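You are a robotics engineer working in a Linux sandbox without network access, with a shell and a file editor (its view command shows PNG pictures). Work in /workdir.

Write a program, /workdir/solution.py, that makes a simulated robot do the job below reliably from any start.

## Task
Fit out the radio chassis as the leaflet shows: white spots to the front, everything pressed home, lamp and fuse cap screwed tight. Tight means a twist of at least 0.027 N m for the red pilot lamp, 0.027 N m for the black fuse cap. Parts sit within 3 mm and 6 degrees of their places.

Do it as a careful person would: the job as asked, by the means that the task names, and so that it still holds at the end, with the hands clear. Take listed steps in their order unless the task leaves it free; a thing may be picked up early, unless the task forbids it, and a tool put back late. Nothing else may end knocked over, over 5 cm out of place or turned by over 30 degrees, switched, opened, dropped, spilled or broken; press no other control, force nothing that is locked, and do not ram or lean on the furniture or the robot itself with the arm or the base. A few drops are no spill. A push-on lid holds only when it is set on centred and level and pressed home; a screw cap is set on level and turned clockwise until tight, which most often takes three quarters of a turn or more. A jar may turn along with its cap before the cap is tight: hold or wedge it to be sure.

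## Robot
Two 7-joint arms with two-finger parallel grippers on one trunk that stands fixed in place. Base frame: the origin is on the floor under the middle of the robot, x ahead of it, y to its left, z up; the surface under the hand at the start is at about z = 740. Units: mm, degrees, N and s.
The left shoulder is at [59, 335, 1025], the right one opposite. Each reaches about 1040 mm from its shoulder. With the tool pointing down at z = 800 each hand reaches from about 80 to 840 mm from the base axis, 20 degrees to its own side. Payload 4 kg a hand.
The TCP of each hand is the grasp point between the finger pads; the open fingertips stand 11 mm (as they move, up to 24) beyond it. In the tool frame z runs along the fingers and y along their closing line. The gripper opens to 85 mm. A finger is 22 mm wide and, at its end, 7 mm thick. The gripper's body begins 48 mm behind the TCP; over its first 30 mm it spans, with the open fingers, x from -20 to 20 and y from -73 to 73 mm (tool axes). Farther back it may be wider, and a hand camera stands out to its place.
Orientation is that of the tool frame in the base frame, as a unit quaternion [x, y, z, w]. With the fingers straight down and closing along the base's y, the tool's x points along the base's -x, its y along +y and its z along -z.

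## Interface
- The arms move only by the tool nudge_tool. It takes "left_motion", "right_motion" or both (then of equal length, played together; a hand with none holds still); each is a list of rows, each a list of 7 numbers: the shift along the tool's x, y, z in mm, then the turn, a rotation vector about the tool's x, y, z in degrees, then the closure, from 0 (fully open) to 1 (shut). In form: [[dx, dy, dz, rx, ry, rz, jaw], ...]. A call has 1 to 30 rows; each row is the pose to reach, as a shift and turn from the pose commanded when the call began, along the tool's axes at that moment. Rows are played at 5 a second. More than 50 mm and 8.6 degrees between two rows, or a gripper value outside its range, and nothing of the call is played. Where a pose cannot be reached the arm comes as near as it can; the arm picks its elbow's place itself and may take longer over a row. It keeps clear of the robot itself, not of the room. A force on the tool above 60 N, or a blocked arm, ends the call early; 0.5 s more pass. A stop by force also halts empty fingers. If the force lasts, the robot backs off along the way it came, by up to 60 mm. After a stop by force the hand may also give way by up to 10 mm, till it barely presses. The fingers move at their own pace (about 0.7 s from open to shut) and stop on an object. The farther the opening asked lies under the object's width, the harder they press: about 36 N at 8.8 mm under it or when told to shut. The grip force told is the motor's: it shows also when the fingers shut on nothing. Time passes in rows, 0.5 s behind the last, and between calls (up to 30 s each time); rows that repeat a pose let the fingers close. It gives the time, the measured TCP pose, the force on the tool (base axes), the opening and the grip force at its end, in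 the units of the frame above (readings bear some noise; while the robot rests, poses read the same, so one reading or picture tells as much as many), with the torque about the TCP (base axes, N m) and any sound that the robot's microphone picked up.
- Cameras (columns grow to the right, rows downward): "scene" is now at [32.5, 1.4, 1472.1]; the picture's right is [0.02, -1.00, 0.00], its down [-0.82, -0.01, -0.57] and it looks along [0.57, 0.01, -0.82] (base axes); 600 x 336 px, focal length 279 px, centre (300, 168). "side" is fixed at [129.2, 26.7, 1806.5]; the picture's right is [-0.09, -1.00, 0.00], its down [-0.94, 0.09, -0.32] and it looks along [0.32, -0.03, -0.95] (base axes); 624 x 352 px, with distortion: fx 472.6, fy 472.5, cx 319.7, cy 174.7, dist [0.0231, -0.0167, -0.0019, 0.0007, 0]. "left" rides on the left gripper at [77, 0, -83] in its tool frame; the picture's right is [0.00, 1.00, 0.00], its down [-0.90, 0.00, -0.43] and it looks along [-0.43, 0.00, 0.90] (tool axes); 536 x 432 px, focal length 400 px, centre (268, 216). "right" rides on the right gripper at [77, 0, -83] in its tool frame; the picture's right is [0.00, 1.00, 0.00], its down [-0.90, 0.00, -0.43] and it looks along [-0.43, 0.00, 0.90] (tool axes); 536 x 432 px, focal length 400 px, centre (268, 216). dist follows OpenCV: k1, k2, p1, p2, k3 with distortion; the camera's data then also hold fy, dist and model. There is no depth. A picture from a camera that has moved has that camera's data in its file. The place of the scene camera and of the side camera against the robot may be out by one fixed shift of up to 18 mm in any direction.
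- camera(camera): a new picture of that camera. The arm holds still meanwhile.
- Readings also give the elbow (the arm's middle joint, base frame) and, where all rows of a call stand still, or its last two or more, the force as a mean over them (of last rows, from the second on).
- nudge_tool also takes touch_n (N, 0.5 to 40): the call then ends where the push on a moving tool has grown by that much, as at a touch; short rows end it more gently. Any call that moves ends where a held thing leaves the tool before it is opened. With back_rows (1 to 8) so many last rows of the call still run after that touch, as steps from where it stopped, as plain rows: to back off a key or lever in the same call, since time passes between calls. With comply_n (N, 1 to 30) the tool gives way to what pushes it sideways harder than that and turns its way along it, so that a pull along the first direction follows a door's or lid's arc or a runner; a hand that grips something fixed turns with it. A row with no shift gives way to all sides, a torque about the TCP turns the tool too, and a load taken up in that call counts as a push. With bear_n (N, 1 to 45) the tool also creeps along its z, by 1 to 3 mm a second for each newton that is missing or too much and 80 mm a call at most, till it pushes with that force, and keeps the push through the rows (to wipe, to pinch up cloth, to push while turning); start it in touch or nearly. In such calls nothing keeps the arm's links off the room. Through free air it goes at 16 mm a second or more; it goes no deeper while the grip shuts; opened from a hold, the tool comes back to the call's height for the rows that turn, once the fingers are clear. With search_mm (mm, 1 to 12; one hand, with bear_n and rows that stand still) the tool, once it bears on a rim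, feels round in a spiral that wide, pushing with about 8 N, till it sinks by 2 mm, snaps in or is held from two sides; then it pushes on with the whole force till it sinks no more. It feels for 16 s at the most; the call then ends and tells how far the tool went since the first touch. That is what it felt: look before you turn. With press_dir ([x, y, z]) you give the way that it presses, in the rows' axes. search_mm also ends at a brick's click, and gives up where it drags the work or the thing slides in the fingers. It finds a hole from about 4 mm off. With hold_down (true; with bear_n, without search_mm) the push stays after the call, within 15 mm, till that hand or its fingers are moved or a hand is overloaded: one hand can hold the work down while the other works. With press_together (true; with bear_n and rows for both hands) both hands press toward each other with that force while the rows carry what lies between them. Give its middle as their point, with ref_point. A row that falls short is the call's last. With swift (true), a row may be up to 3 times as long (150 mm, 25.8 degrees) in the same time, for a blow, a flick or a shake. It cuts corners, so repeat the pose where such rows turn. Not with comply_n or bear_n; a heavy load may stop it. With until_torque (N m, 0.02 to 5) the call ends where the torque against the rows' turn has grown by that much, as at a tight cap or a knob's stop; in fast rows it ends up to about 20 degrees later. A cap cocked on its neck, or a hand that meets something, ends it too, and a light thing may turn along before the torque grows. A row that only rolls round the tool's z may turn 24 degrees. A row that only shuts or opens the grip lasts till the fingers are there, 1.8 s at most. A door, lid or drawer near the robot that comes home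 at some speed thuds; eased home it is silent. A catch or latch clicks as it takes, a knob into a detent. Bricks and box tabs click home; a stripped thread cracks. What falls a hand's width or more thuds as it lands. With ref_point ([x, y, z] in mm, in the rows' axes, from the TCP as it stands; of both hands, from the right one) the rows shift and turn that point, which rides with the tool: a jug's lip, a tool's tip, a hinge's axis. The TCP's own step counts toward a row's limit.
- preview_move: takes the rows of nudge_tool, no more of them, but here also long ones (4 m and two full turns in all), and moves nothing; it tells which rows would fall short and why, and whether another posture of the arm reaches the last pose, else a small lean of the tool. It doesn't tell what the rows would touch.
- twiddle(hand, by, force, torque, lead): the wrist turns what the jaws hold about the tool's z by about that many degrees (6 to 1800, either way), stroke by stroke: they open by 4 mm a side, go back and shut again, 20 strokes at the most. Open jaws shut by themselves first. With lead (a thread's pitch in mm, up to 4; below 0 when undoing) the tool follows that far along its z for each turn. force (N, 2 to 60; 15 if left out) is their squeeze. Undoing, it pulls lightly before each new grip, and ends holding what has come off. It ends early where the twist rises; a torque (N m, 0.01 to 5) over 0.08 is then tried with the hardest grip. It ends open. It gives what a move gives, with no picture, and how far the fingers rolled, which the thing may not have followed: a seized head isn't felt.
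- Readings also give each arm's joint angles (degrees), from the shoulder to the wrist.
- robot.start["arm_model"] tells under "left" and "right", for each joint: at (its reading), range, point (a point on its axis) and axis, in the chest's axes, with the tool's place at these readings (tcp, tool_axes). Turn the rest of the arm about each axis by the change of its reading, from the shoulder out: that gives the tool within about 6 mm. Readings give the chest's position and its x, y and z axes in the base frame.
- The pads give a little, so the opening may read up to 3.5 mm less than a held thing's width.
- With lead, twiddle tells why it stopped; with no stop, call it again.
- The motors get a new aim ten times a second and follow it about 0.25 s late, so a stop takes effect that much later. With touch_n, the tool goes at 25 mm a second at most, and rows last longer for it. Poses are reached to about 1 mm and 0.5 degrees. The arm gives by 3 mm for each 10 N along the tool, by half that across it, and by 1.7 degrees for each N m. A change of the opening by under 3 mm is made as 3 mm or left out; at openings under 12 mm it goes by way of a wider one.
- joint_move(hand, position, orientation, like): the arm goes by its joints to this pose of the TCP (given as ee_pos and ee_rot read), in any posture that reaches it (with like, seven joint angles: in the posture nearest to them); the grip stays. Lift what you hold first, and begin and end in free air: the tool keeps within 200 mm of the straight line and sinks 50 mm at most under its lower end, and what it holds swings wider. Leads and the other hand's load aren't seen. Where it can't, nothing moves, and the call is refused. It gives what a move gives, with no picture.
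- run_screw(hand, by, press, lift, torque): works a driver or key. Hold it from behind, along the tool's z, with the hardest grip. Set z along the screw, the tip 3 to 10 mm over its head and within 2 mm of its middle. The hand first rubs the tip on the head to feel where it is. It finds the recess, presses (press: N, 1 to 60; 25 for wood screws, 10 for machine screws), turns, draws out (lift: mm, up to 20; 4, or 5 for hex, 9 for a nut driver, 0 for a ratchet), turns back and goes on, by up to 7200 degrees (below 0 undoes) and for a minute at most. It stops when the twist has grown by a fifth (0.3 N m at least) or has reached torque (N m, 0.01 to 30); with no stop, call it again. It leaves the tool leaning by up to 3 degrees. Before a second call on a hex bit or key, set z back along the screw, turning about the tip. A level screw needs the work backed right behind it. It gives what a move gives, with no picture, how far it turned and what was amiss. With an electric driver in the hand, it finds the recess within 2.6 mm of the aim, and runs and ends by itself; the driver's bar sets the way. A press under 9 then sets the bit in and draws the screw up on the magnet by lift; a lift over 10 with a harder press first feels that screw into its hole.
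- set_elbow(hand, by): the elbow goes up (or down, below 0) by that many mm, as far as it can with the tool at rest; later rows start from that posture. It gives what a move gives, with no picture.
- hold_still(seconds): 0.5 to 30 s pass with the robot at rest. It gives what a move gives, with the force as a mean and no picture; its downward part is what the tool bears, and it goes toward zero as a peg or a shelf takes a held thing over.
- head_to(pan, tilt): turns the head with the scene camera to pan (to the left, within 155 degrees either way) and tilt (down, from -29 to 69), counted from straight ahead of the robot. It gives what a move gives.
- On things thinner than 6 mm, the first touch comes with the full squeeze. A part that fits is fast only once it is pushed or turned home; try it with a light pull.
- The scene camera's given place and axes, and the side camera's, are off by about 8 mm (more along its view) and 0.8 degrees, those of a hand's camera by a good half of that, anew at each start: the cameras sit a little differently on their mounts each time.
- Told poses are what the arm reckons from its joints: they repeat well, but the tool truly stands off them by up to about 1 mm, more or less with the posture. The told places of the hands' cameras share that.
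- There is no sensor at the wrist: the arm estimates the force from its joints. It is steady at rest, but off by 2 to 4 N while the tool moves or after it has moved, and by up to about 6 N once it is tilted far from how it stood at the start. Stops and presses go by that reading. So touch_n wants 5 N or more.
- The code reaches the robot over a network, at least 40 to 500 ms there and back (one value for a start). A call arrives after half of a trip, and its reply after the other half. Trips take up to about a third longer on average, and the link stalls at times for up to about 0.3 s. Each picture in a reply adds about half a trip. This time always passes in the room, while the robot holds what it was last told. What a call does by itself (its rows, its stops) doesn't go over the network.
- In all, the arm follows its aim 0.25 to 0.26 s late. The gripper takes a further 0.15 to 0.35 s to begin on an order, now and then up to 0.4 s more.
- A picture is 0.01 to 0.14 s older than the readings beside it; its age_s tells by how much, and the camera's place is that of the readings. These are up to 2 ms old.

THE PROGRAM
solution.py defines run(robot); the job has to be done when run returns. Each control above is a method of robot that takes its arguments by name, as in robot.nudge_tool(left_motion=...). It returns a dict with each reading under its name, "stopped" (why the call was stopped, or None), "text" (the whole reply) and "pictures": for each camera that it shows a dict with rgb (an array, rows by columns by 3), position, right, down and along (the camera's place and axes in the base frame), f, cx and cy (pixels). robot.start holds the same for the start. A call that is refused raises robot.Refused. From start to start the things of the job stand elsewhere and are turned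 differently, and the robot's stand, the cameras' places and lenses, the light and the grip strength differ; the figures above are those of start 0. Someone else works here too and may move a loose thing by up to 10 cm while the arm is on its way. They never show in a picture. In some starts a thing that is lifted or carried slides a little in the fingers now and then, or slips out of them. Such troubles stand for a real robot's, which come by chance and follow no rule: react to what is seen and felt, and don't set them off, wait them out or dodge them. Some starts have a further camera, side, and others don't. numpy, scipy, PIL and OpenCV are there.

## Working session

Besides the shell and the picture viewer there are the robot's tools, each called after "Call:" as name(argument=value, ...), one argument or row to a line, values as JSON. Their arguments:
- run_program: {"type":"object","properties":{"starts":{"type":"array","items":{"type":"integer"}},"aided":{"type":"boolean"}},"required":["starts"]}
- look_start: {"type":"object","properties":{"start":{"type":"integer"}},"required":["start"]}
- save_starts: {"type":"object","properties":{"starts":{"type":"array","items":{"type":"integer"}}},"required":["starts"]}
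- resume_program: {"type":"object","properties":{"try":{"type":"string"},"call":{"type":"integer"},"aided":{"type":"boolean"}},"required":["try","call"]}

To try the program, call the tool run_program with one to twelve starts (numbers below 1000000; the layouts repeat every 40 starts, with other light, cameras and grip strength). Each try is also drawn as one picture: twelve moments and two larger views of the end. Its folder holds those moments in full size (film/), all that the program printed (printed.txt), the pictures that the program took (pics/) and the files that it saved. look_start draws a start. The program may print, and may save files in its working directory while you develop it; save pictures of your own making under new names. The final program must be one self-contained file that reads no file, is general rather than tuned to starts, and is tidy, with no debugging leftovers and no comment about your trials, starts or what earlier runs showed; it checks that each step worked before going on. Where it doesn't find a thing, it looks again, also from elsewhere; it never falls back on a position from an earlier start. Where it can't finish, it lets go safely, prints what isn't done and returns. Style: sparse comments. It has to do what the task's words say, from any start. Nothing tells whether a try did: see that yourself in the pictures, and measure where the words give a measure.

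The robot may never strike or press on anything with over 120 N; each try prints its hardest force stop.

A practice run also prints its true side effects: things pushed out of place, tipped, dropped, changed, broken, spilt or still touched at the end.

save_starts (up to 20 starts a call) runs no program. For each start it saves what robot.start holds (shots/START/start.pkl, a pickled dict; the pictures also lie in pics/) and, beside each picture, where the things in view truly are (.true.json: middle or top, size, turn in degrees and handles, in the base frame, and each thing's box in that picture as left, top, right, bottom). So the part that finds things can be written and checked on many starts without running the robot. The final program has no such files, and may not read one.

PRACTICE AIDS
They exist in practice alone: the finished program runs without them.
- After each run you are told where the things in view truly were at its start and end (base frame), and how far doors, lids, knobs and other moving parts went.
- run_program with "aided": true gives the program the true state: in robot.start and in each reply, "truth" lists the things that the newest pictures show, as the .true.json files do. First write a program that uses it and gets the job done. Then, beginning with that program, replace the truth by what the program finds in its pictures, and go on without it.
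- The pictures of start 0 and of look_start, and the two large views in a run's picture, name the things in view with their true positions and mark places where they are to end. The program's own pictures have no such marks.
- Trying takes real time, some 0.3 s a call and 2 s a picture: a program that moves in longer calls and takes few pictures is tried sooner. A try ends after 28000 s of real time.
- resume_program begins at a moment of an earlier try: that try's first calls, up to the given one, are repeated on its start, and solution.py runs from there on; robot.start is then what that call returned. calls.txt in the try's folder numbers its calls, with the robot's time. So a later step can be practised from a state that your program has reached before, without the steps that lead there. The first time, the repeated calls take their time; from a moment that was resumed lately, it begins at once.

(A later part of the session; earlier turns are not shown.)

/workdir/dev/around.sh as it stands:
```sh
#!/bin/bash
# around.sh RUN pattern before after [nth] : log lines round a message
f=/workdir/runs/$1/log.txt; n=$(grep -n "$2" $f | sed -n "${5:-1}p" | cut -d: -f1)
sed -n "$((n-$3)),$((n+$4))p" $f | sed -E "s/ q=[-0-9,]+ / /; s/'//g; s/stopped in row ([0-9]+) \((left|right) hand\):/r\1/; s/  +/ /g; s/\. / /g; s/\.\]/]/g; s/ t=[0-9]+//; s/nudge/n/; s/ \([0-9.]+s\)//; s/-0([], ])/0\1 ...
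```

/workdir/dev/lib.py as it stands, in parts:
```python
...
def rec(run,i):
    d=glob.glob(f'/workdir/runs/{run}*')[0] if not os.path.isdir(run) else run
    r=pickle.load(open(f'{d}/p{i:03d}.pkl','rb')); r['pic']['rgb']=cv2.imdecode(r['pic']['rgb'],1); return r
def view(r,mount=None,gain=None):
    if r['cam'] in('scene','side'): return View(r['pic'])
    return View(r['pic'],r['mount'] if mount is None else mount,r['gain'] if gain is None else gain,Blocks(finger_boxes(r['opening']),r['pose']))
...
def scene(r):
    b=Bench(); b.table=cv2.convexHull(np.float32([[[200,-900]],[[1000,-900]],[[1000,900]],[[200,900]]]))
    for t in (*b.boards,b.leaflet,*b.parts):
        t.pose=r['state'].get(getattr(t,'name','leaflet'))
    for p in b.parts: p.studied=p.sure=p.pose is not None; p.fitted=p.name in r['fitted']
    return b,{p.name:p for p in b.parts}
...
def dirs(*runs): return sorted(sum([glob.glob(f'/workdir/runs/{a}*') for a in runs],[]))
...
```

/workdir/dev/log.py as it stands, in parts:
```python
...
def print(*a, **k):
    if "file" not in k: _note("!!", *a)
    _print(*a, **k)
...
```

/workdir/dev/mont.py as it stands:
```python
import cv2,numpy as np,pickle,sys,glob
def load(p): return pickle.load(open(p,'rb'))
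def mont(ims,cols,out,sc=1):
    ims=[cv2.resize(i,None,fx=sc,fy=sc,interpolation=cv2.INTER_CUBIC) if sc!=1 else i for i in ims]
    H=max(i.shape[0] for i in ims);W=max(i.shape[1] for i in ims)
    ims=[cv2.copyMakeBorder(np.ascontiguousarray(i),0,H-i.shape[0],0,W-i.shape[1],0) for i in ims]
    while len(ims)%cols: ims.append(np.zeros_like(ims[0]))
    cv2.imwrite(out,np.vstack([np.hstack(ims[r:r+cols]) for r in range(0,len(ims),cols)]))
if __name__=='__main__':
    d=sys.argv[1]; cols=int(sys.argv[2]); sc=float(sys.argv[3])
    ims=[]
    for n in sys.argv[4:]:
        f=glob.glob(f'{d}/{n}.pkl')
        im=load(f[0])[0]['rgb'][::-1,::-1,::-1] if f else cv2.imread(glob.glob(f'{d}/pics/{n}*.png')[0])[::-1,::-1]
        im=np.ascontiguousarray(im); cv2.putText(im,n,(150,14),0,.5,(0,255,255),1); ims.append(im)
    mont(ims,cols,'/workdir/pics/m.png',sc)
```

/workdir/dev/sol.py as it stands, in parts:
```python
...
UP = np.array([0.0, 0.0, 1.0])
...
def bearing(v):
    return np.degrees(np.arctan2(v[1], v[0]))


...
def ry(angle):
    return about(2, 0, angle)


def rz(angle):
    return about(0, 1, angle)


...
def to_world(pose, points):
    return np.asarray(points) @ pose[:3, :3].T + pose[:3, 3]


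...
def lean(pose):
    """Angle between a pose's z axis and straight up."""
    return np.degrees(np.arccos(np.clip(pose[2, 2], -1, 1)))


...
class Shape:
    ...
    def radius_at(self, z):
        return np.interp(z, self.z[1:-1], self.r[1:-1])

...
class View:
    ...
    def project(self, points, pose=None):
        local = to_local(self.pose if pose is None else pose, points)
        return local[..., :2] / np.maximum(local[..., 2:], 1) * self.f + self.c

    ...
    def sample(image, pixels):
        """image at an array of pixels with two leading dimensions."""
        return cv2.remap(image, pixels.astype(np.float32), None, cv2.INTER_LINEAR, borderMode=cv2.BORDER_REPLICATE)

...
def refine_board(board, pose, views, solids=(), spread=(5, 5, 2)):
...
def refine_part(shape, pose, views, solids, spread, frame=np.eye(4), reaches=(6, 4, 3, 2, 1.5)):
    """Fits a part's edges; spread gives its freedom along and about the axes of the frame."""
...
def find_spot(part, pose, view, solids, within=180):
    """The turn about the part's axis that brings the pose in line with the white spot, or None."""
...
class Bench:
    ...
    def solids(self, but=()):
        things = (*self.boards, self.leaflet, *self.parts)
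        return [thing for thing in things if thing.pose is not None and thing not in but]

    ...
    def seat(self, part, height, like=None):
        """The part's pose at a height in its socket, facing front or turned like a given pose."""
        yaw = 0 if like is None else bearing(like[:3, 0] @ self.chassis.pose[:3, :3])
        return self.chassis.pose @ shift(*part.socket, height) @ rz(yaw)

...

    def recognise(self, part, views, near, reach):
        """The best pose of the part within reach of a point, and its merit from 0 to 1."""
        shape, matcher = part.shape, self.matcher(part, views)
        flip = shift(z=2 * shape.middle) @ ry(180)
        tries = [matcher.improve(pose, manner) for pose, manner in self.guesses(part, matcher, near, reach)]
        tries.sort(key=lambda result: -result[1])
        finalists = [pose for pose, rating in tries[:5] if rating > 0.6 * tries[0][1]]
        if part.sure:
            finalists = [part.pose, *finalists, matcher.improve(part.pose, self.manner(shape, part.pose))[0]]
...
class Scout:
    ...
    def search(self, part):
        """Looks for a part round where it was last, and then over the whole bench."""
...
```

View /workdir/pics/m.png

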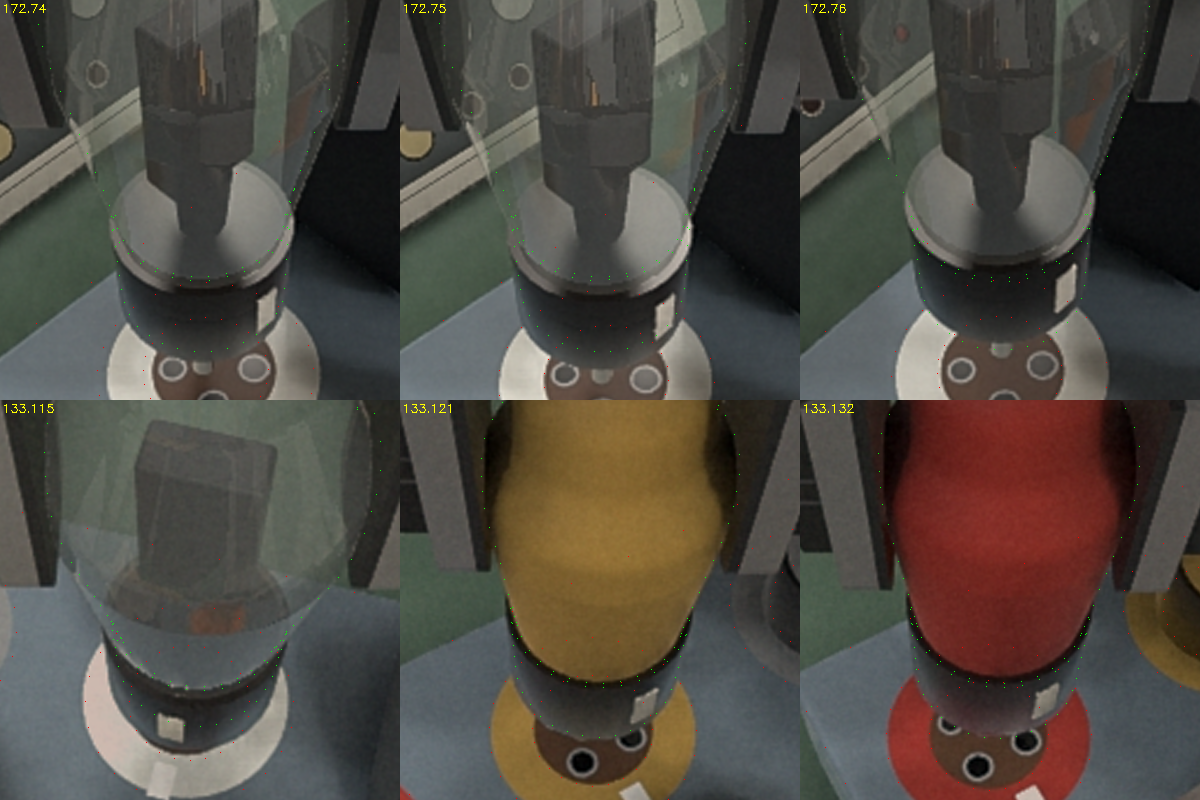

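```bash
cd /workdir && cat > dev/t_aim.py <<'E'
from lib import *
import re
def spot_rise(part,pose,view):
    h=np.arange(-18,18.1,.5); r=part.shape.radius_at(24.7)+.85
    pts=np.array([[(x,-np.sqrt(r*r-x*x),24.7+z) for z in h] for x in(-1,0,1,-4.5,4.5)])
    w=view.sample(view.smooth.min(-1),view.project(to_world(pose,pts))); prof=w[:3].mean(0)-w[3:].max(0)
    i=np.convolve(prof,np.ones(19),'same').argmax(); near=abs(h-h[i])<9
    return np.average(h,weights=np.clip(prof/prof[i]-.3,1e-6,.4)*near)
rows=[]
for d in dirs(*sys.argv[1:]):
    L=open(d+'/log.txt').read().split('\n'); first=False
    for k,l in enumerate(L):
        if ' plan ' in l: first=' FIT ' in l
        m=re.search(r'PIC(\d+)',l)
        if m: pic=int(m[1])
        if "'touch_n': 13" in l and first:
            first=False; r=rec(d,pic); b,P=scene(r)
            if not r['load'] or P[r['load']].kind=='screw' or (d.endswith('187') and r['load'][:4] in('clea','grey')): continue
            p=P[r['load']]; v=view(r); s=p.shape
            b.chassis.pose=refine_board(b.chassis,b.chassis.pose,[v],b.solids([b.leaflet]),(1.5,1.5,.3))[0]
            pos=np.array(re.search(r'p=(\S+)',l)[1].split(','),float); foot=p.pose[:3,3]+pos-r['pose'][:3,3]
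            plumb=r['pose']@ry(bearing(-r['pose'][2,2::-2])); A=plumb[:3,:2]
            tr=(foot-b.seat(p,0)[:3,3])@A; depth=794+p.entry-foot[2]
            pose,sup=refine_part(s,p.pose,[v],[],(1,.5,.3,1,3,.5),plumb,(6,4,3,2,1.5)); e=(pose-p.pose)[:3,3]@A
            sx=turn=np.nan
            if p.period==360 and (t:=find_spot(p,pose,v,[],25)) is not None:
                spot=np.array([0,-s.radius_at(24.7)-.85,24.7]); q=pose@rz(t); u=v.project(to_world(q,spot+UP*spot_rise(p,q,v)))
                sx,turn=least_squares(lambda x:v.project(to_world(p.pose@rz(x[1]),spot)+A@[x[0],e[1]*.7])-u,[0,0]).x
            rows.append((d[-3:],pic,p.name,depth>(.55 if p.kind=='push' else .35)*(p.entry-p.home),*tr,*e,sx,turn,sup,180-lean(r['pose'])))
pickle.dump(rows,open('/workdir/dev/aim.pkl','wb'))
for kind in('valve','coil','capacitor','crystal','knob','can'):
    R=[r for r in rows if (kind in r[2] and not r[2].startswith('can')) or (kind=='can' and r[2].startswith('can'))]
    for ok in(True,False):
        X=np.array([r[4:] for r in R if r[3]==ok])
        if len(X): print(kind,ok,len(X),'mean',np.nanmean(X,0).round(1),'sd',np.nanstd(X,0).round(1))
for r in rows:
    if not r[3] and 'knob' not in r[2] and 'can' not in r[2]: print(*r[:2],r[2][:9],np.round(r[4:],1))
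E
python3 -W ignore dev/t_aim.py 015 017
```

```text
valve True 31 mean [-0.2  0.2  0.8 -0.   0.5  0.4  0.6  4.1] sd [0.5 0.5 0.8 0.5 0.6 1.6 0.1 6.1]
valve False 26 mean [-0.1 -0.   0.7 -0.   0.6  0.8  0.5  8. ] sd [0.5 0.6 1.3 0.6 0.9 1.9 0.1 7.1]
coil True 35 mean [ 0.2 -0.1 -0.4  0.   0.1  0.2  0.6  1.3] sd [0.5 0.3 0.7 0.3 0.8 1.5 0.1 2.3]
coil False 10 mean [ 0.  -0.  -0.3  0.1  0.3  1.7  0.6  1.8] sd [0.4 0.4 0.7 0.3 1.2 3.  0.1 4.6]
capacitor True 13 mean [-0.  -0.  -0.3 -0.   0.  -0.1  0.6  5.4] sd [0.4 0.4 0.4 0.3 0.6 0.8 0.1 6. ]
capacitor False 2 mean [-0.3 -0.9  0.2  0.4  0.8 -0.9  0.6  7.6] sd [0.  1.  0.3 0.2 0.2 0.  0.  0.2]
crystal True 15 mean [ 0.2  0.2 -0.3 -0.1  nan  nan  0.6  3.3] sd [0.4 0.3 0.5 0.4 nan nan 0.1 5.2]
crystal False 2 mean [ 0.1 -0.3  0.2  0.3  nan  nan  0.5  0.5] sd [0.5 0.2 0.1 0.2 nan nan 0.1 0.2]
knob True 20 mean [-0.2 -0.1 -0.2  0.   nan  nan  0.6  1.1] sd [0.5 0.4 0.5 0.3 nan nan 0.1 3.1]
knob False 30 mean [-0.1 -0.1 -0.2 -0.1  nan  nan  0.6  0.6] sd [0.3 0.3 0.5 0.3 nan nan 0.1 1.3]
can True 43 mean [-0.2 -0.   0.6 -0.   nan  nan  0.7  2.1] sd [0.4 0.4 0.5 0.5 nan nan 0.1 3.1]
can False 2 mean [-0.2 -0.7  0.6 -0.5  nan  nan  0.5  7.6] sd [0.4 1.  0.3 0.5 nan nan 0.1 6.8]
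124 39 capacitor [-0.3 -1.9  0.5  0.2  0.9 -1.   0.5  7.5]
124 55 yellow co [-0.  -0.3 -1.2  0.4 -0.9 -1.9  0.6  0. ]
124 67 clear val [ 0.4 -0.1  2.2 -0.7  1.8 -1.4  0.5 14.5]
124 70 grey valv [-0.4  0.8  0.6  1.4  0.3  0.7  0.5  7.7]
129 57 blue coil [ 0.5  0.3 -0.9 -0.2 -0.4  0.9  0.6  0.4]
129 60 yellow co [ 0.2 -0.2 -0.7  0.1 -0.4  1.8  0.7  0.4]
129 104 red valve [ 0.1 -0.6  0.8  0.2  0.   2.   0.7  0.6]
133 51 crystal [ 0.5 -0.1  0.1  0.6  nan  nan  0.4  0.3]
133 115 clear val [-0.4 -0.2  1.7 -0.4  nan  nan  0.5  7.8]
133 118 grey valv [ 0.2 -0.2  0.7  0.5  0.1  0.8  0.5  0.6]
133 121 gold valv [-0.3 -0.2  1.1  0.2  0.2  2.2  0.6  0.5]
133 132 red valve [ 0.7 -0.3  0.2  0.3 -0.6  2.5  0.7  0.5]
153 85 grey valv [-0.4  0.9 -1.9 -0.7 -0.1  4.7  0.5  0.7]
153 96 red valve [ 0.1 -0.2  0.2 -0.9 -0.5  2.   0.5  0.6]
166 36 capacitor [-0.4  0.1 -0.1  0.6  0.6 -0.9  0.6  7.8]
166 38 crystal [-0.4 -0.5  0.3  0.1  nan  nan  0.6  0.7]
166 68 green coi [-0.  -0.1 -0.4  0.6  0.1  5.7  0.7  1. ]
167 78 clear val [-0.1 -0.1  1.2 -0.3  2.  -0.   0.4 15. ]
172 62 yellow co [-0.1 -0.1  1.1 -0.1  1.6  8.3  0.5  0.2]
172 74 clear val [-0.1 -0.4  2.5 -0.   nan  nan  0.6 14.8]
172 88 clear val [-0.3  1.6  2.5 -1.2  nan  nan  0.5 14.6]
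172 91 grey valv [-0.8  0.1  1.2 -0.3  nan  nan  0.6 15.3]
172 104 gold valv [-0.8 -0.1  0.4 -0.2  1.3  0.2  0.5  7.4]
172 133 red valve [-0.   0.  -0.3  0.7  1.5  1.7  0.5  7.8]
176 57 green coi [-0.8  1.   0.6 -0.3  3.6  3.2  0.3 15.6]
182 121 red valve [ 0.9 -0.2  0.2  0.8  0.  -3.9  0.5  0.4]
183 65 yellow co [ 0.4 -0.5 -0.5  0.3 -0.1  0.6  0.5  0.3]
183 80 clear val [ 0.3 -1.4 -0.3  0.7  nan  nan  0.4  0.4]
183 83 grey valv [ 1.1  0.6  0.1 -0.2  nan  nan  0.5  0.4]
184 83 clear val [ 0.1 -0.1  1.7 -0.5  2.1 -1.4  0.5 22.7]
184 86 grey valv [ 0.4  0.4  1.5  0.5  nan  nan  0.5 15. ]
184 102 gold valv [-0.9  1.1  1.9 -0.4  nan  nan  0.6  7.5]
184 128 red valve [-0.1 -0.3  0.4  0.   1.   0.9  0.6  7.8]
187 66 green coi [-0.4 -0.5 -0.   0.2 -0.1 -0.8  0.6  0.3]
190 76 clear val [-1.2 -0.6 -2.3 -0.3  0.3 -1.1  0.5 22.7]
196 69 green coi [ 0.4  0.3 -0.2  0.  -0.1  0.4  0.7  0.2]
196 90 clear val [-0.4 -0.6  2.3  0.6  2.   1.3  0.5 14.8]
196 93 grey valv [-0.1  0.4 -2.  -0.7 -0.5  3.   0.6  7.3]
199 57 yellow co [ 0.1 -0.2 -0.7  0.4 -0.  -1.1  0.6  0.3]
199 100 grey valv [ 0.1 -0.3  1.4  0.3  0.6 -0.4  0.6  0.2]
```

```bash
cd /workdir && dev/around.sh 017_start182 "did not screw" 22 0 | grep -E "plan|twidd|: 8|: 13"; dev/around.sh 017_start182 "did not screw" 0 30 | grep -E "plan|twidd|: 8|stroke"; echo; dev/around.sh 017_start183 "did not screw" 40 0 | grep -E "plan fuse|twidd|: 8|: 13|stroke|load f"; grep -h "twidd" runs/017_start183/log.txt | sed -E 's/.*(a=\S+).*(q=\S+).*\[/\1 \2 /' | tr '\n' ';'; grep -h "twidd" runs/017_start182/log.txt | sed -E 's/.*(a=\S+).*(q=\S+).*\[/\1 \2 /' | tr '\n' ';'
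```

```text
#114 r n11 {touch_n: 8} p=726.2,-100.8,855.3 a=-5,-6,-37 w=0.0 F=-2,1,1 r11 TOUCH 
 plan pilot lamp FIT right cost=19 w=16/28 tips=[-1 -2 7] from [718 -96 830][ -4 -6 -37] to [718 -96 827][ -4 -6 -37]
 stroke twist=150.000
 stroke twist=150.000
 stroke twist=150.000

 stroke twist=0.000
 stroke twist=0.000
 stroke twist=0.000
 stroke twist=0.000
 stroke twist=0.000
 stroke twist=0.000
 stroke twist=0.000
 stroke twist=0.000
 stroke twist=0.000
 stroke twist=0.000
 stroke twist=0.000
#167 r n11 {touch_n: 8} p=639.2,121.1,850.4 a=6,-5,53 w=0.0 F=-1,0,2 r11 TOUCH 
a=-1,0,17 q=29,66,-4,34,4,81,-14 695.0];a=-0,0,12 q=29,66,-4,34,3,81,-20 1.0];a=-0,-0,-86 q=7,57,-32,63,28,67,48 57.0];a=-0,-0,-107 q=5,58,-36,63,32,68,68 22.0];a=-0,0,-41 q=16,53,-9,64,8,64,16 731.0];a=-0,0,-45 q=16,53,-10,64,9,64,19 2.0];
```

```bash
cd /workdir && for r in 182 183; do grep -E "plan (fuse|pilot)|stroke|twidd|did not screw|touch_n.: 8" runs/017_start$r/log.txt | sed -E 's/ +stroke twist=([0-9]+).*/s\1/; s/.*twidd.*\[/T/; s/.*touch_n.*p=(\S+) .*/\ntop \1/; s/ +plan/\nplan/; s/\. +/ /g' | head -190 | uniq -c | sed -E 's/^ +1 //; s/^ +([0-9]+) /\1x/' | tr '\n' ' ' | sed 's/plan/\nplan/g' | cut -c1-260 | head -4; echo; done; dev/around.sh 017_start182 "did not screw" 12 0 | cut -c1-90
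```

```text
 
plan pilot lamp FIT right cost=27 w=16/28 tips=[-1 -1 13.] from [ 631 -266 786.][  -6 4 -124.] to [718 -95 833.][ -4 -6 -37.] (0.4s) 8xs150  top 726.2,-100.8,855.3 !! pilot lamp: it did not screw tight  
plan pilot lamp FIT right cost=19 w=16/28 tips=[-1 -2 7.] from [718 -96 830.][ -4 -6 -37.] to [718 -96 827.][ -4 -6 -37.] (0.1s) 9xs150  top 726.7,-99.3,852.2  
plan fuse cap FIT right cost=65 w=18/30 tips=[ 2 -2 17.] from [ 640 -340 789.][-18 -13 -54.] to [787 -33 836.][ 14 -18 38.] (0.9s) 15xs80  top 792.5,-28.8,848.4  top 542.4,-123.1,841.4  top 606.1,-113.4,841.2  top 660.7,-105.6,841.3  top 573.3,265.6,788.5  top

 
plan pilot lamp FIT right cost=12 w=16/28 tips=[-0 0 13.] from [ 492 -278 786.][  0 0 -92.] to [657 18 833.][ -0 0 -37.] (0.3s) T695.0] T1.0]  top 656.4,18.2,850.4  
plan fuse cap FIT right cost=33 w=18/30 tips=[ 0 1 17.] from [ 474 -359 790.][ 7 -0 87.] to [635 113 837.][ 6 -5 53.] (0.4s) 40xs0  top 639.2,121.1,850.4 !! fuse cap: it did not screw tight  
plan fuse cap FIT left cost=4 w=18/30 tips=[ 0 -0 7.] from [636 115 830.][ -0 0 -22.] to [636 115 827.][ -0 0 -22.] (0.3s) s150 T57.0] T22.0] 40xs0  top 636.2,114.5,849.9 !! fuse cap: it did not screw tight  

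#105 r n21 p=719.5,-97.3,827.9 a=7,-3,68 w=28.1 F=0,1,0 
#106 r n9 p=720.5,-96.7,827.3 a=7,3,113 w=27.7 F=0,1,-1 
#107 r n1 p=720.0,-97.1,827.8 a=7,3,113 w=16.7 F=-3,0,0 
#108 r n21 p=718.9,-96.8,827.2 a=1,-8,8 w=16.7 F=0,-1,-1 
#109 r n9 p=719.1,-95.7,827.2 a=-5,-6,-37 w=16.7 F=-2,-3,-1 
 stroke twist=150.000
#110 r n1 p=719.0,-94.7,827.6 a=-5,-6,-37 w=28.1 F=-1,0,-2 
#111 r n3 p=719.3,-95.3,878.7 a=-5,-6,-37 w=28.1 F=0,1,-1 
#112 r n1 p=726.3,-100.4,877.7 a=-5,-6,-37 w=28.1 F=-2,0,-1 
#113 r n1 p=726.3,-100.7,877.5 a=-5,-6,-37 w=0.0 F=-2,0,-1 
#114 r n11 {touch_n: 8} p=726.2,-100.8,855.3 a=-5,-6,-37 w=0.0 F=-2,1,1 r11 TOUCH 
#115 r n1 p=725.1,-100.1,886.4 a=-4,-6,-37 w=0.0 F=-1,-1,-1 
!! pilot lamp: it did not screw tight
```

```bash
cd /workdir && dev/around.sh 017_start182 "plan pilot" 0 20 | tail -14 | cut -c1-130; n=$(grep -n "twist=0.000" runs/017_start183/log.txt | head -1 | cut -d: -f1); sed -n "$((n-6)),$((n-1))p" runs/017_start183/log.txt | cut -c1-150
```

```text
#55 r n3 p=632.5,-265.4,821.0 a=-6,4,-124 w=15.6 F=-1,1,-2 
#56 r n15 p=718.4,-96.1,859.8 a=-5,-6,-37 w=15.6 F=-1,1,-3 
#57 PIC23 right
 load pilot lamp foot moved [0 0 0] turned [0 0 0] err=[-0.7 0.1 0.2] tilt=0/0 yaw=83/7.0
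 board chassis [0.2 0.4] -0.12 support=0.92 n=97
#58 r n1 p=718.3,-95.9,860.0 a=-5,-6,-37 w=15.6 F=-1,1,-3 
#59 r n1 {touch_n: 9} p=718.7,-95.9,845.8 a=-5,-6,-37 w=15.6 F=-1,0,-1 
#60 r n1 p=718.9,-95.3,846.4 a=-5,-6,-37 w=15.6 F=-2,0,-1 
#61 r n13 {touch_n: 13} p=717.9,-95.3,836.7 a=-5,-6,-37 w=15.6 F=-5,-2,10 
#62 r n1 p=717.9,-95.4,836.7 a=-5,-6,-37 w=28.5 F=-1,0,-2 
#63 r n21 p=718.2,-98.2,826.4 a=7,-3,68 w=28.5 F=-1,0,-2 
#64 r n9 p=719.4,-97.7,827.0 a=7,3,113 w=28.5 F=0,2,-1 
#65 r n1 p=720.1,-97.5,827.5 a=7,3,113 w=16.7 F=-1,2,-1 
#66 r n21 p=717.7,-96.7,826.9 a=1,-8,8 w=16.7 F=0,-1,0 
#78 t=232 r nudge1  p=633.3,112.2,863.0 a=6,-5,53 w=18.9 F=-0,1,1 q=34,63,-11,36,8,74,13   
#79 t=233 r nudge1 {'touch_n': 9} p=633.4,112.5,848.7 a=6,-5,53 w=18.9 F=1,2,1 q=34,64,-11,37,8,72,13   
#80 t=234 r nudge1  p=633.6,112.3,849.2 a=6,-5,53 w=18.9 F=0,2,1 q=34,64,-11,37,8,72,13   
#81 t=238 r nudge13 {'touch_n': 13} p=634.0,112.1,840.0 a=6,-5,53 w=18.9 F=-4,-2,12 q=34,64,-11,38,8,71,13   
#82 t=240 r nudge1  p=634.0,112.1,839.9 a=6,-5,53 w=30.4 F=0,1,2 q=34,64,-11,38,8,71,13   
#83 t=241 r nudge1  p=634.0,112.1,840.1 a=6,-5,53 w=18.9 F=-0,1,2 q=34,64,-11,38,8,71,13   
```

```bash
cd /workdir && awk '/PIC/{p=$2} /(recognise|plan|make_room|is_gone|!!|load) (crystal|NONE)|board rack/{print p, $0}' runs/017_start182/log.txt | sed -E 's/ +/ /g; s/recognise //; s/ crystal//; s/\. / /g' | cut -c1-140 | head -30; dev/around.sh 017_start182 "slipped" 4 0;  dev/around.sh 017_start172 "slipped" 3 14 | grep -v "^#[0-9]* [lr] n" 
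```

```text
PIC12 board rack [-0.9 -2 ] 0.69 support=0.67 n=1538
PIC12 n=6 merit=0.70 at=[514 548 750.] lean=90 err=[-0.2 0.9 -0.3] tilt=90/90 yaw=-30/-28.0 (0.5s)
PIC36 n=2 merit=1.12 at=[514 547 750.] lean=90 err=[ 0.2 0.3 -0.3] tilt=90/90 yaw=-28/-28.0 (0.2s)
PIC36 plan STAND left cost=229 w=23/35 tips=[-0 -1 29.] from [493 509 768.][ 33 -18 -118.] to [571 266 792.][-40 -34 -50.] (19.5s)
PIC37 n=1 merit=0.81 at=[515 549 750.] lean=90 err=[ 0.9 1.5 -0.3] tilt=90/90 yaw=-28/-28.0 (0.1s)
PIC38 load foot moved [0 0 0.] turned [0 0 0.] err=[ 0.4 -0.1 -1.4] tilt=0/0 yaw=40/39.0
PIC38 board rack [ 0.4 -0.7] 0.01 support=0.94 n=50
PIC38 plan FIT right cost=71 w=19/31 tips=[ 0 -0 37.] from [578 248 808.][ 10 -11 40.] to [775 -86 843.][ 2 -15 9.] (0.8s)
PIC39 n=1 merit=0.90 at=[584 252 748.] lean=0 err=[-0.4 0.4 0.5] tilt=0/0 yaw=39/39.0 (0.1s)
PIC39 !!: it slipped out of the fingers
PIC42 n=3 merit=0.66 at=[586 129 750.] lean=90 err=[-0.3 0.6 -0.3] tilt=90/90 yaw=43/-137.0 (0.5s)
PIC44 n=2 merit=1.03 at=[586 128 750.] lean=90 err=[ 0.1 0.3 -0.3] tilt=90/90 yaw=43/-137.0 (0.4s)
PIC44 plan LAY left cost=16 w=23/35 tips=[-0 -6 30.] from [607 106 768.][ 0 -0 -47.] to [595 132 768.][-0 -0 20.] (28.7s)
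PIC45 n=1 merit=0.80 at=[586 129 750.] lean=90 err=[-0.2 1.3 -0.3] tilt=90/90 yaw=43/-137.0 (0.1s)
PIC46 load foot moved [0 0 0.] turned [0 0 0.] err=[-0.3 0.1 -0 ] tilt=90/90 yaw=110/-70.0
PIC48 n=2 merit=1.06 at=[568 122 750.] lean=90 err=[ 0.3 0.4 -0.2] tilt=90/90 yaw=110/-70.0 (0.3s)
PIC48 plan STAND left cost=242 w=23/35 tips=[-0 -3 36.] from [613 139 767.][-10 28 20.] to [567 260 796.][-30 -52 -30.] (18.5s)
PIC49 n=1 merit=0.80 at=[566 122 750.] lean=90 err=[-1.3 -0.2 -0.3] tilt=90/90 yaw=110/-70.0 (0.1s)
PIC49 !!: a pose is out of reach
PIC50 load foot moved [0 0 0.] turned [0 0 0.] err=[-0.6 -0.2 -0.1] tilt=90/90 yaw=110/-69.0
PIC53 n=3 merit=0.93 at=[567 122 750.] lean=90 err=[ 0.6 1 -0.2] tilt=90/90 yaw=111/-69.0 (0.3s)
PIC55 n=2 merit=1.06 at=[567 122 750.] lean=90 err=[ 0.5 1 -0.2] tilt=90/90 yaw=110/-69.0 (0.3s)
PIC55 plan STAND left cost=242 w=23/35 tips=[-0 -3 36.] from [612 139 767.][-11 28 20.] to [567 260 796.][-30 -52 -30.] (19.0s)
PIC56 n=1 merit=0.77 at=[566 121 750.] lean=90 err=[-0.6 0.1 -0.4] tilt=90/90 yaw=111/-69.0 (0.1s)
PIC56 !!: a pose is out of reach
PIC57 load foot moved [0 0 0.] turned [0 0 0.] err=[-0.2 0.7 -0.4] tilt=90/90 yaw=111/-69.0
PIC60 n=3 merit=0.90 at=[568 121 750.] lean=90 err=[ 1 0.6 -0.2] tilt=90/90 yaw=112/-69.0 (0.4s)
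PIC62 n=2 merit=1.05 at=[568 121 750.] lean=90 err=[ 1.2 0.6 -0.2] tilt=90/90 yaw=111/-69.0 (0.3s)
PIC62 plan STAND left cost=242 w=23/35 tips=[-0 -3 36.] from [613 139 767.][-11 28 21.] to [567 260 796.][-30 -52 -30.] (18.5s)
PIC63 n=1 merit=0.79 at=[567 121 750.] lean=90 err=[-0.2 -0.1 -0.4] tilt=90/90 yaw=111/-69.0 (0.1s)
#365 r n2 {touch_n: 9} p=580.9,248.9,808.3 a=9,-12,40 w=31.9 F=0,1,-2 
#366 r n1 p=580.7,249.0,808.4 a=9,-12,40 w=20.1 F=0,1,-2 
#367 r n3 p=580.6,248.6,842.4 a=9,-12,40 w=20.1 F=0,0,-3 
#368 r n15 p=709.1,29.8,953.2 a=5,-14,19 w=0.0 F=0,0,-3 thud r10 the held thing left the tool; the commanded pose is now the measured one 
!! crystal: it slipped out of the fingers
!! capacitor: it slipped out of the fingers
#168 PIC39 left
#170 PIC40 left
#172 PIC41 left
 recognise capacitor n=3 merit=0.72 at=[644 208 746] lean=0 err=[ 0.2 -0.2 0.3] tilt=0/0 yaw=3/-96.0
#175 PIC42 left
 recognise capacitor n=1 merit=0.93 at=[644 208 746] lean=0 err=[ 0.6 -0.1 0.2] tilt=0/0 yaw=-104/-96.0
 spot capacitor None
```

```bash
cd /workdir && ls && wc -l src/*.py && cat dev/build.sh && cat src/h_fit.py
```

```text
__pycache__
all_truth.txt
bak
dev
pics
runs
shots
solution.py
src
start0
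tools_list.py
  424 src/a_model.py
  185 src/b_arm.py
  260 src/c_view.py
  137 src/d_find.py
  202 src/e_bench.py
  191 src/f_plan.py
  248 src/g_scout.py
  289 src/h_fit.py
 1936 total
#!/bin/bash
cd /workdir; cat src/*.py > dev/sol.py; cp dev/sol.py solution.py
for h in "$@"; do cat dev/$h.py >> solution.py; done
python3 -c "import runpy; runpy.run_path('solution.py')" && echo built


# ---------------------------------------------------------------- doing the job

class Fitter(Scout):
    TIGHT = 0.06  # N m
    THREAD = 720  # degrees from the first bite to the seat

    def __init__(self, robot):
        super().__init__(robot)
        self.planner = Planner(self.bench, self.arms)
        self.way_back = None

    def work(self):
        self.survey()
        for _ in range(3):
            for step in self.bench.steps:
                for part in step * 3:
                    self.fit(part)
                if not all(part.fitted for part in step):
                    raise Trouble("a step of the leaflet could not be finished")
            if self.inspect():
                return

    def fit(self, part):
        troubles = 0
        for _ in range(9):
            if part.fitted or troubles >= 3:
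                return
            try:
                self.advance(part)
            except Trouble as trouble:
                print(f"{part.name}: {trouble}")
                troubles += 1 if part.pose is not None else 3
                self.recover()

    def advance(self, part):
        """Makes one move that brings the part nearer to being home."""
        if not part.sure:
            self.search(part)
        if not part.studied and not self.bench.in_socket(part):
            self.study(part)
        move = self.planner.plan(part) or self.planner.make_room(part)
        if move is None:
            part.sure = False
            raise Trouble("there is no way to take it")
        arm = move.arm
        self.use(arm)
        if not self.reach_for(move):
            return
        if move.purpose == "drag":
            return self.drag(move)
        self.take(move)
        if move.purpose != "fit":
            return self.set_down(move)
        arm.sounds = ""
        if not self.bench.in_socket(part):
            self.insert(move)
        elif part.kind == "screw":
            self.stroke(move, -1)
        if part.kind == "screw":
            self.screw(move)
        else:
            self.press_home(move)
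        part.pose, part.fitted = self.bench.seat(part, part.home), True

    def recover(self):
        """Leaves the hand empty and in free air."""
        arm = self.active
        if arm is None:
            return
        if arm.load:
            arm.load.sure = False
            try:
                if not self.bench.in_socket(arm.load):
                    self.set_down(self.way_back)
            except Trouble:
                if arm.load:
                    with suppress(Trouble):
                        arm.line(shift(z=TABLE - arm.aim[2, 3]) @ arm.aim, touch_n=8)
        self.let_go(arm, max(arm.opening + 10, 20))

    def let_go(self, arm, opening):
        arm.load = None
        arm.ease()
        arm.set_opening(opening)
        if self.bench.hand_room(arm.aim, opening) < 20:
            arm.line(shift(*way_out(arm.aim) * HOVER) @ arm.aim, 20)

    def reach_for(self, move):
        """Brings the fingers round the part; False if a last look calls for another plan."""
        arm, part = move.arm, move.part
        expected = part.pose
        tool = expected @ move.grasp
        above = shift(*way_out(tool) * HOVER)
        self.planner.failed.append(tool)
        self.travel(arm, above @ tool, move.opening)
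        if not self.bench.in_socket(part):
            self.confirm(part, self.picture(arm))
        grip = to_world(move.grasp, 12 * UP)
        drift = to_world(part.pose, grip) - to_world(expected, grip)
        turn = Rotation.from_matrix((part.pose @ inverse(expected))[:3, :3]).as_rotvec(degrees=True)
        if np.linalg.norm(drift) > 6 or np.linalg.norm(turn) > 10:
            self.planner.failed.pop()
            return False
        pivot = shift(*to_world(expected, grip))
        tool = shift(*drift) @ pivot @ rz(turn[2]) @ inverse(pivot) @ tool
        arm.line(above @ tool)
        arm.line(tool, touch_n=9)
        if not arm.is_at(tool):
            self.bench.doubt(part.centre)
            raise Trouble("the hand was stopped on its way down")
        self.planner.failed.pop()
        return True

    def drag(self, move):
        arm, part = move.arm, move.part
        arm.line(move.target @ move.grasp, touch_n=14)
        part.pose, part.sure = arm.pose @ inverse(move.grasp), False
        self.let_go(arm, move.opening)

    def take(self, move):
        arm, part = move.arm, move.part
        arm.set_opening(0)
        if abs(arm.opening - move.width) > 4.5:
            part.sure = False
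            raise Trouble("the fingers did not close on it")
        held = inverse(arm.pose) @ part.pose
        middle = part.shape.height / 2 if abs(held[1, 2]) > 0.9 else to_world(move.grasp, 12 * UP)[2]
        arm.load, arm.grasp = part, inverse(shift(y=-to_world(held, middle * UP)[1]) @ held)
        part.studied &= lean(part.pose) < 11
        self.way_back = move._replace(purpose="stand", target=part.pose)
        if not self.bench.in_socket(part):
            arm.line(shift(z=35) @ arm.aim, 12)

    def line_up(self, arm, target, height, board=None):
        """Brings the held part over a target, looks at both and returns the tool pose that puts it there."""
        self.travel(arm, shift(z=height) @ target @ arm.grasp)
        for _ in range(3):
            view, before = self.picture(arm), target @ arm.grasp
            self.check_load(arm, view)
            if board:
                target = self.check_board(arm, board, view) @ target
            tool = target @ arm.grasp
            if np.linalg.norm((tool - before)[:3] * [40, 40, 40, 1]) < 7:
                break
            self.travel(arm, shift(z=height) @ tool)
        arm.line(shift(z=height) @ tool)
        return tool

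    def set_down(self, move):
        arm, part, bench = move.arm, move.part, self.bench
        in_hole = lean(move.target) < 10 and move.target[2, 3] < bench.ground(move.target[:3, 3]) - 5
        board = bench.rack if in_hole and part.kind == "plug" else None
        tool = self.line_up(arm, move.target, 30, board)
        arm.line(shift(z=-6) @ tool, 3, touch_n=8)
        if in_hole and arm.pose[2, 3] > tool[2, 3] + 5:
            arm.feel_round(4, 9)
        if arm.pose[2, 3] > tool[2, 3] + 6:
            self.planner.failed.append(tool)
            arm.line(shift(z=25) @ arm.aim)
            bench.doubt(part.centre)
            raise Trouble("it did not go all the way down")
        part.pose = move.target
        self.let_go(arm, move.opening)

    def insert(self, move):
        """Enters the held part into its socket."""
        arm, part, bench = move.arm, move.part, self.bench
        enough = (0.55 if part.kind == "push" else 0.35) * (part.entry - part.home)
        height = 58 if part.shape is CAN else 18

        def depth():
            return bench.chassis.top + part.entry - part.pose[2, 3]

        for twist in (0, 4, -4):
            tool = self.line_up(arm, bench.seat(part, part.entry, move.target) @ rz(twist), height, bench.chassis)
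            if not arm.line(shift(z=4) @ tool, touch_n=9):
                arm.trim(shift(z=4) @ tool)
                arm.push(part.entry - part.home + 10, 13)
            if -4 < depth() < enough:
                arm.feel_round(3, 15)
            if depth() > enough:
                return
            arm.line(shift(z=height + depth()) @ arm.aim)
        raise Trouble("it did not enter its socket")

    def press_home(self, move):
        """Pushes an entered part in, a plug first by its sides and then, as the others, from above."""
        arm, part = move.arm, move.part
        home = self.bench.seat(part, part.home, part.pose)
        for sway in (0, 3.5) if part.kind == "plug" else ():
            if "snap" not in arm.sounds:
                arm.bear(home @ arm.grasp, home[:3, 3], 27, sway)
        self.let_go(arm, move.opening)
        if "snap" in arm.sounds:
            return
        tool = self.feel_top(move)
        for force, sway in ((26, 0), (38, 0), (46, 3), (52, 0)):
            if "snap" not in arm.sounds and arm.force[2] < 50:
                arm.bear(tool, home[:3, 3], force, sway)
        proud = arm.pose[2, 3] - tool[2, 3]
        arm.ease()
        arm.line(shift(z=35) @ tool)
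        if "snap" not in arm.sounds and proud > 0.9:
            raise Trouble("it did not snap home")

    def feel_top(self, move):
        """Feels with shut fingers how deep a part is in its socket; returns the tool's pose on it when home."""
        arm, part, bench = move.arm, move.part, self.bench
        top = bench.seat(part, part.home + part.shape.height)[:3, 3]
        edge = np.array([-np.clip(arm.aim[2, 0] * 120, -11, 11), 0, tip_length(0)])
        tool = shift(*top - to_world(arm.aim, edge)) @ arm.aim
        arm.line(shift(z=25) @ tool)
        arm.set_opening(0)
        arm.line(shift(z=-8) @ tool, 3, touch_n=8)
        proud = arm.pose[2, 3] - tool[2, 3]
        part.pose, part.sure = bench.seat(part, part.home + max(proud, 0), part.pose), True
        if proud < -2.5 or not bench.in_socket(part):
            part.sure = False
            raise Trouble("it is not in its socket")
        return tool

    def screw(self, move):
        """Turns a part in till its twist is felt or, where the arm can't feel it, till a light grip slips on it."""
        arm, part = move.arm, move.part
        arm.load = None
        turn, felt = self.twiddle(arm) if lean(arm.aim) > 175 else (0, False)
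        missing = 0 if felt and turn > 0.9 * self.THREAD else 1.6 * self.THREAD - min(turn, self.THREAD)
        for _ in range(40):
            if missing > 0:
                missing -= self.stroke(move, 1)
        self.let_go(arm, move.opening)
        tool = self.feel_top(move)
        arm.line(shift(z=35) @ tool)
        if missing > 0 or part.pose[2, 3] > self.bench.chassis.top + part.home + 1.8:
            raise Trouble("it did not screw tight")

    def twiddle(self, arm):
        """Rolls an upright hand; returns how far, and whether the twist was felt twice at the same place."""
        turn, felt = 0, False
        for _ in range(5):
            stopped = arm.call("twiddle", hand=arm.side, by=1200, force=15, torque=self.TIGHT, lead=1.5)
            arm.aim, arm.jaw = arm.pose, 1 - min(arm.opening / 85, 1)
            rolled = arm.reply.get("fingers rolled", 0)
            if felt and "torque" in str(stopped) and rolled < 25:
                return turn, True
            turn, felt = turn + rolled, "torque" in str(stopped)
        return turn, False

    def stroke(self, move, way):
        """Swings the whole hand about a screw, way 1 to tighten and -1 to undo; returns how far."""
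        arm = move.arm
        axis = shift(*self.bench.seat(move.part, 0)[:3, 3])

        def is_free(pose):
            joints = arm.posture(pose)
            return (joints is not None and abs(joints[6]) < 150
                    and self.bench.hand_room(pose, move.opening, [move.part]) > 1)

        def swing(opening, step):
            circuit = (axis @ rz(step * i) @ inverse(axis) @ arm.aim for i in range(1, 31))
            poses = list(itertools.takewhile(is_free, circuit))
            arm.set_opening(opening)
            if arm.play(poses):
                raise Trouble("the hand was stopped while turning it")
            return abs(step) * len(poses)

        arm.load = None
        swing(move.opening, 5 * way)
        return swing(move.width - 2.5, -5 * way)

    def withdraw(self):
        with suppress(Trouble):
            self.recover()
        for arm in self.arms:
            with suppress(Trouble):
                self.park(arm)


def run(robot):
    fitter = Fitter(robot)
    try:
        fitter.work()
    except Trouble as trouble:
        print(f"Stopping: {trouble}.")
    fitter.withdraw()
    undone = [part.name for part in fitter.bench.parts if not part.fitted]
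    print("Not done: " + ", ".join(undone) + "." if undone else "All parts are fitted.")
```

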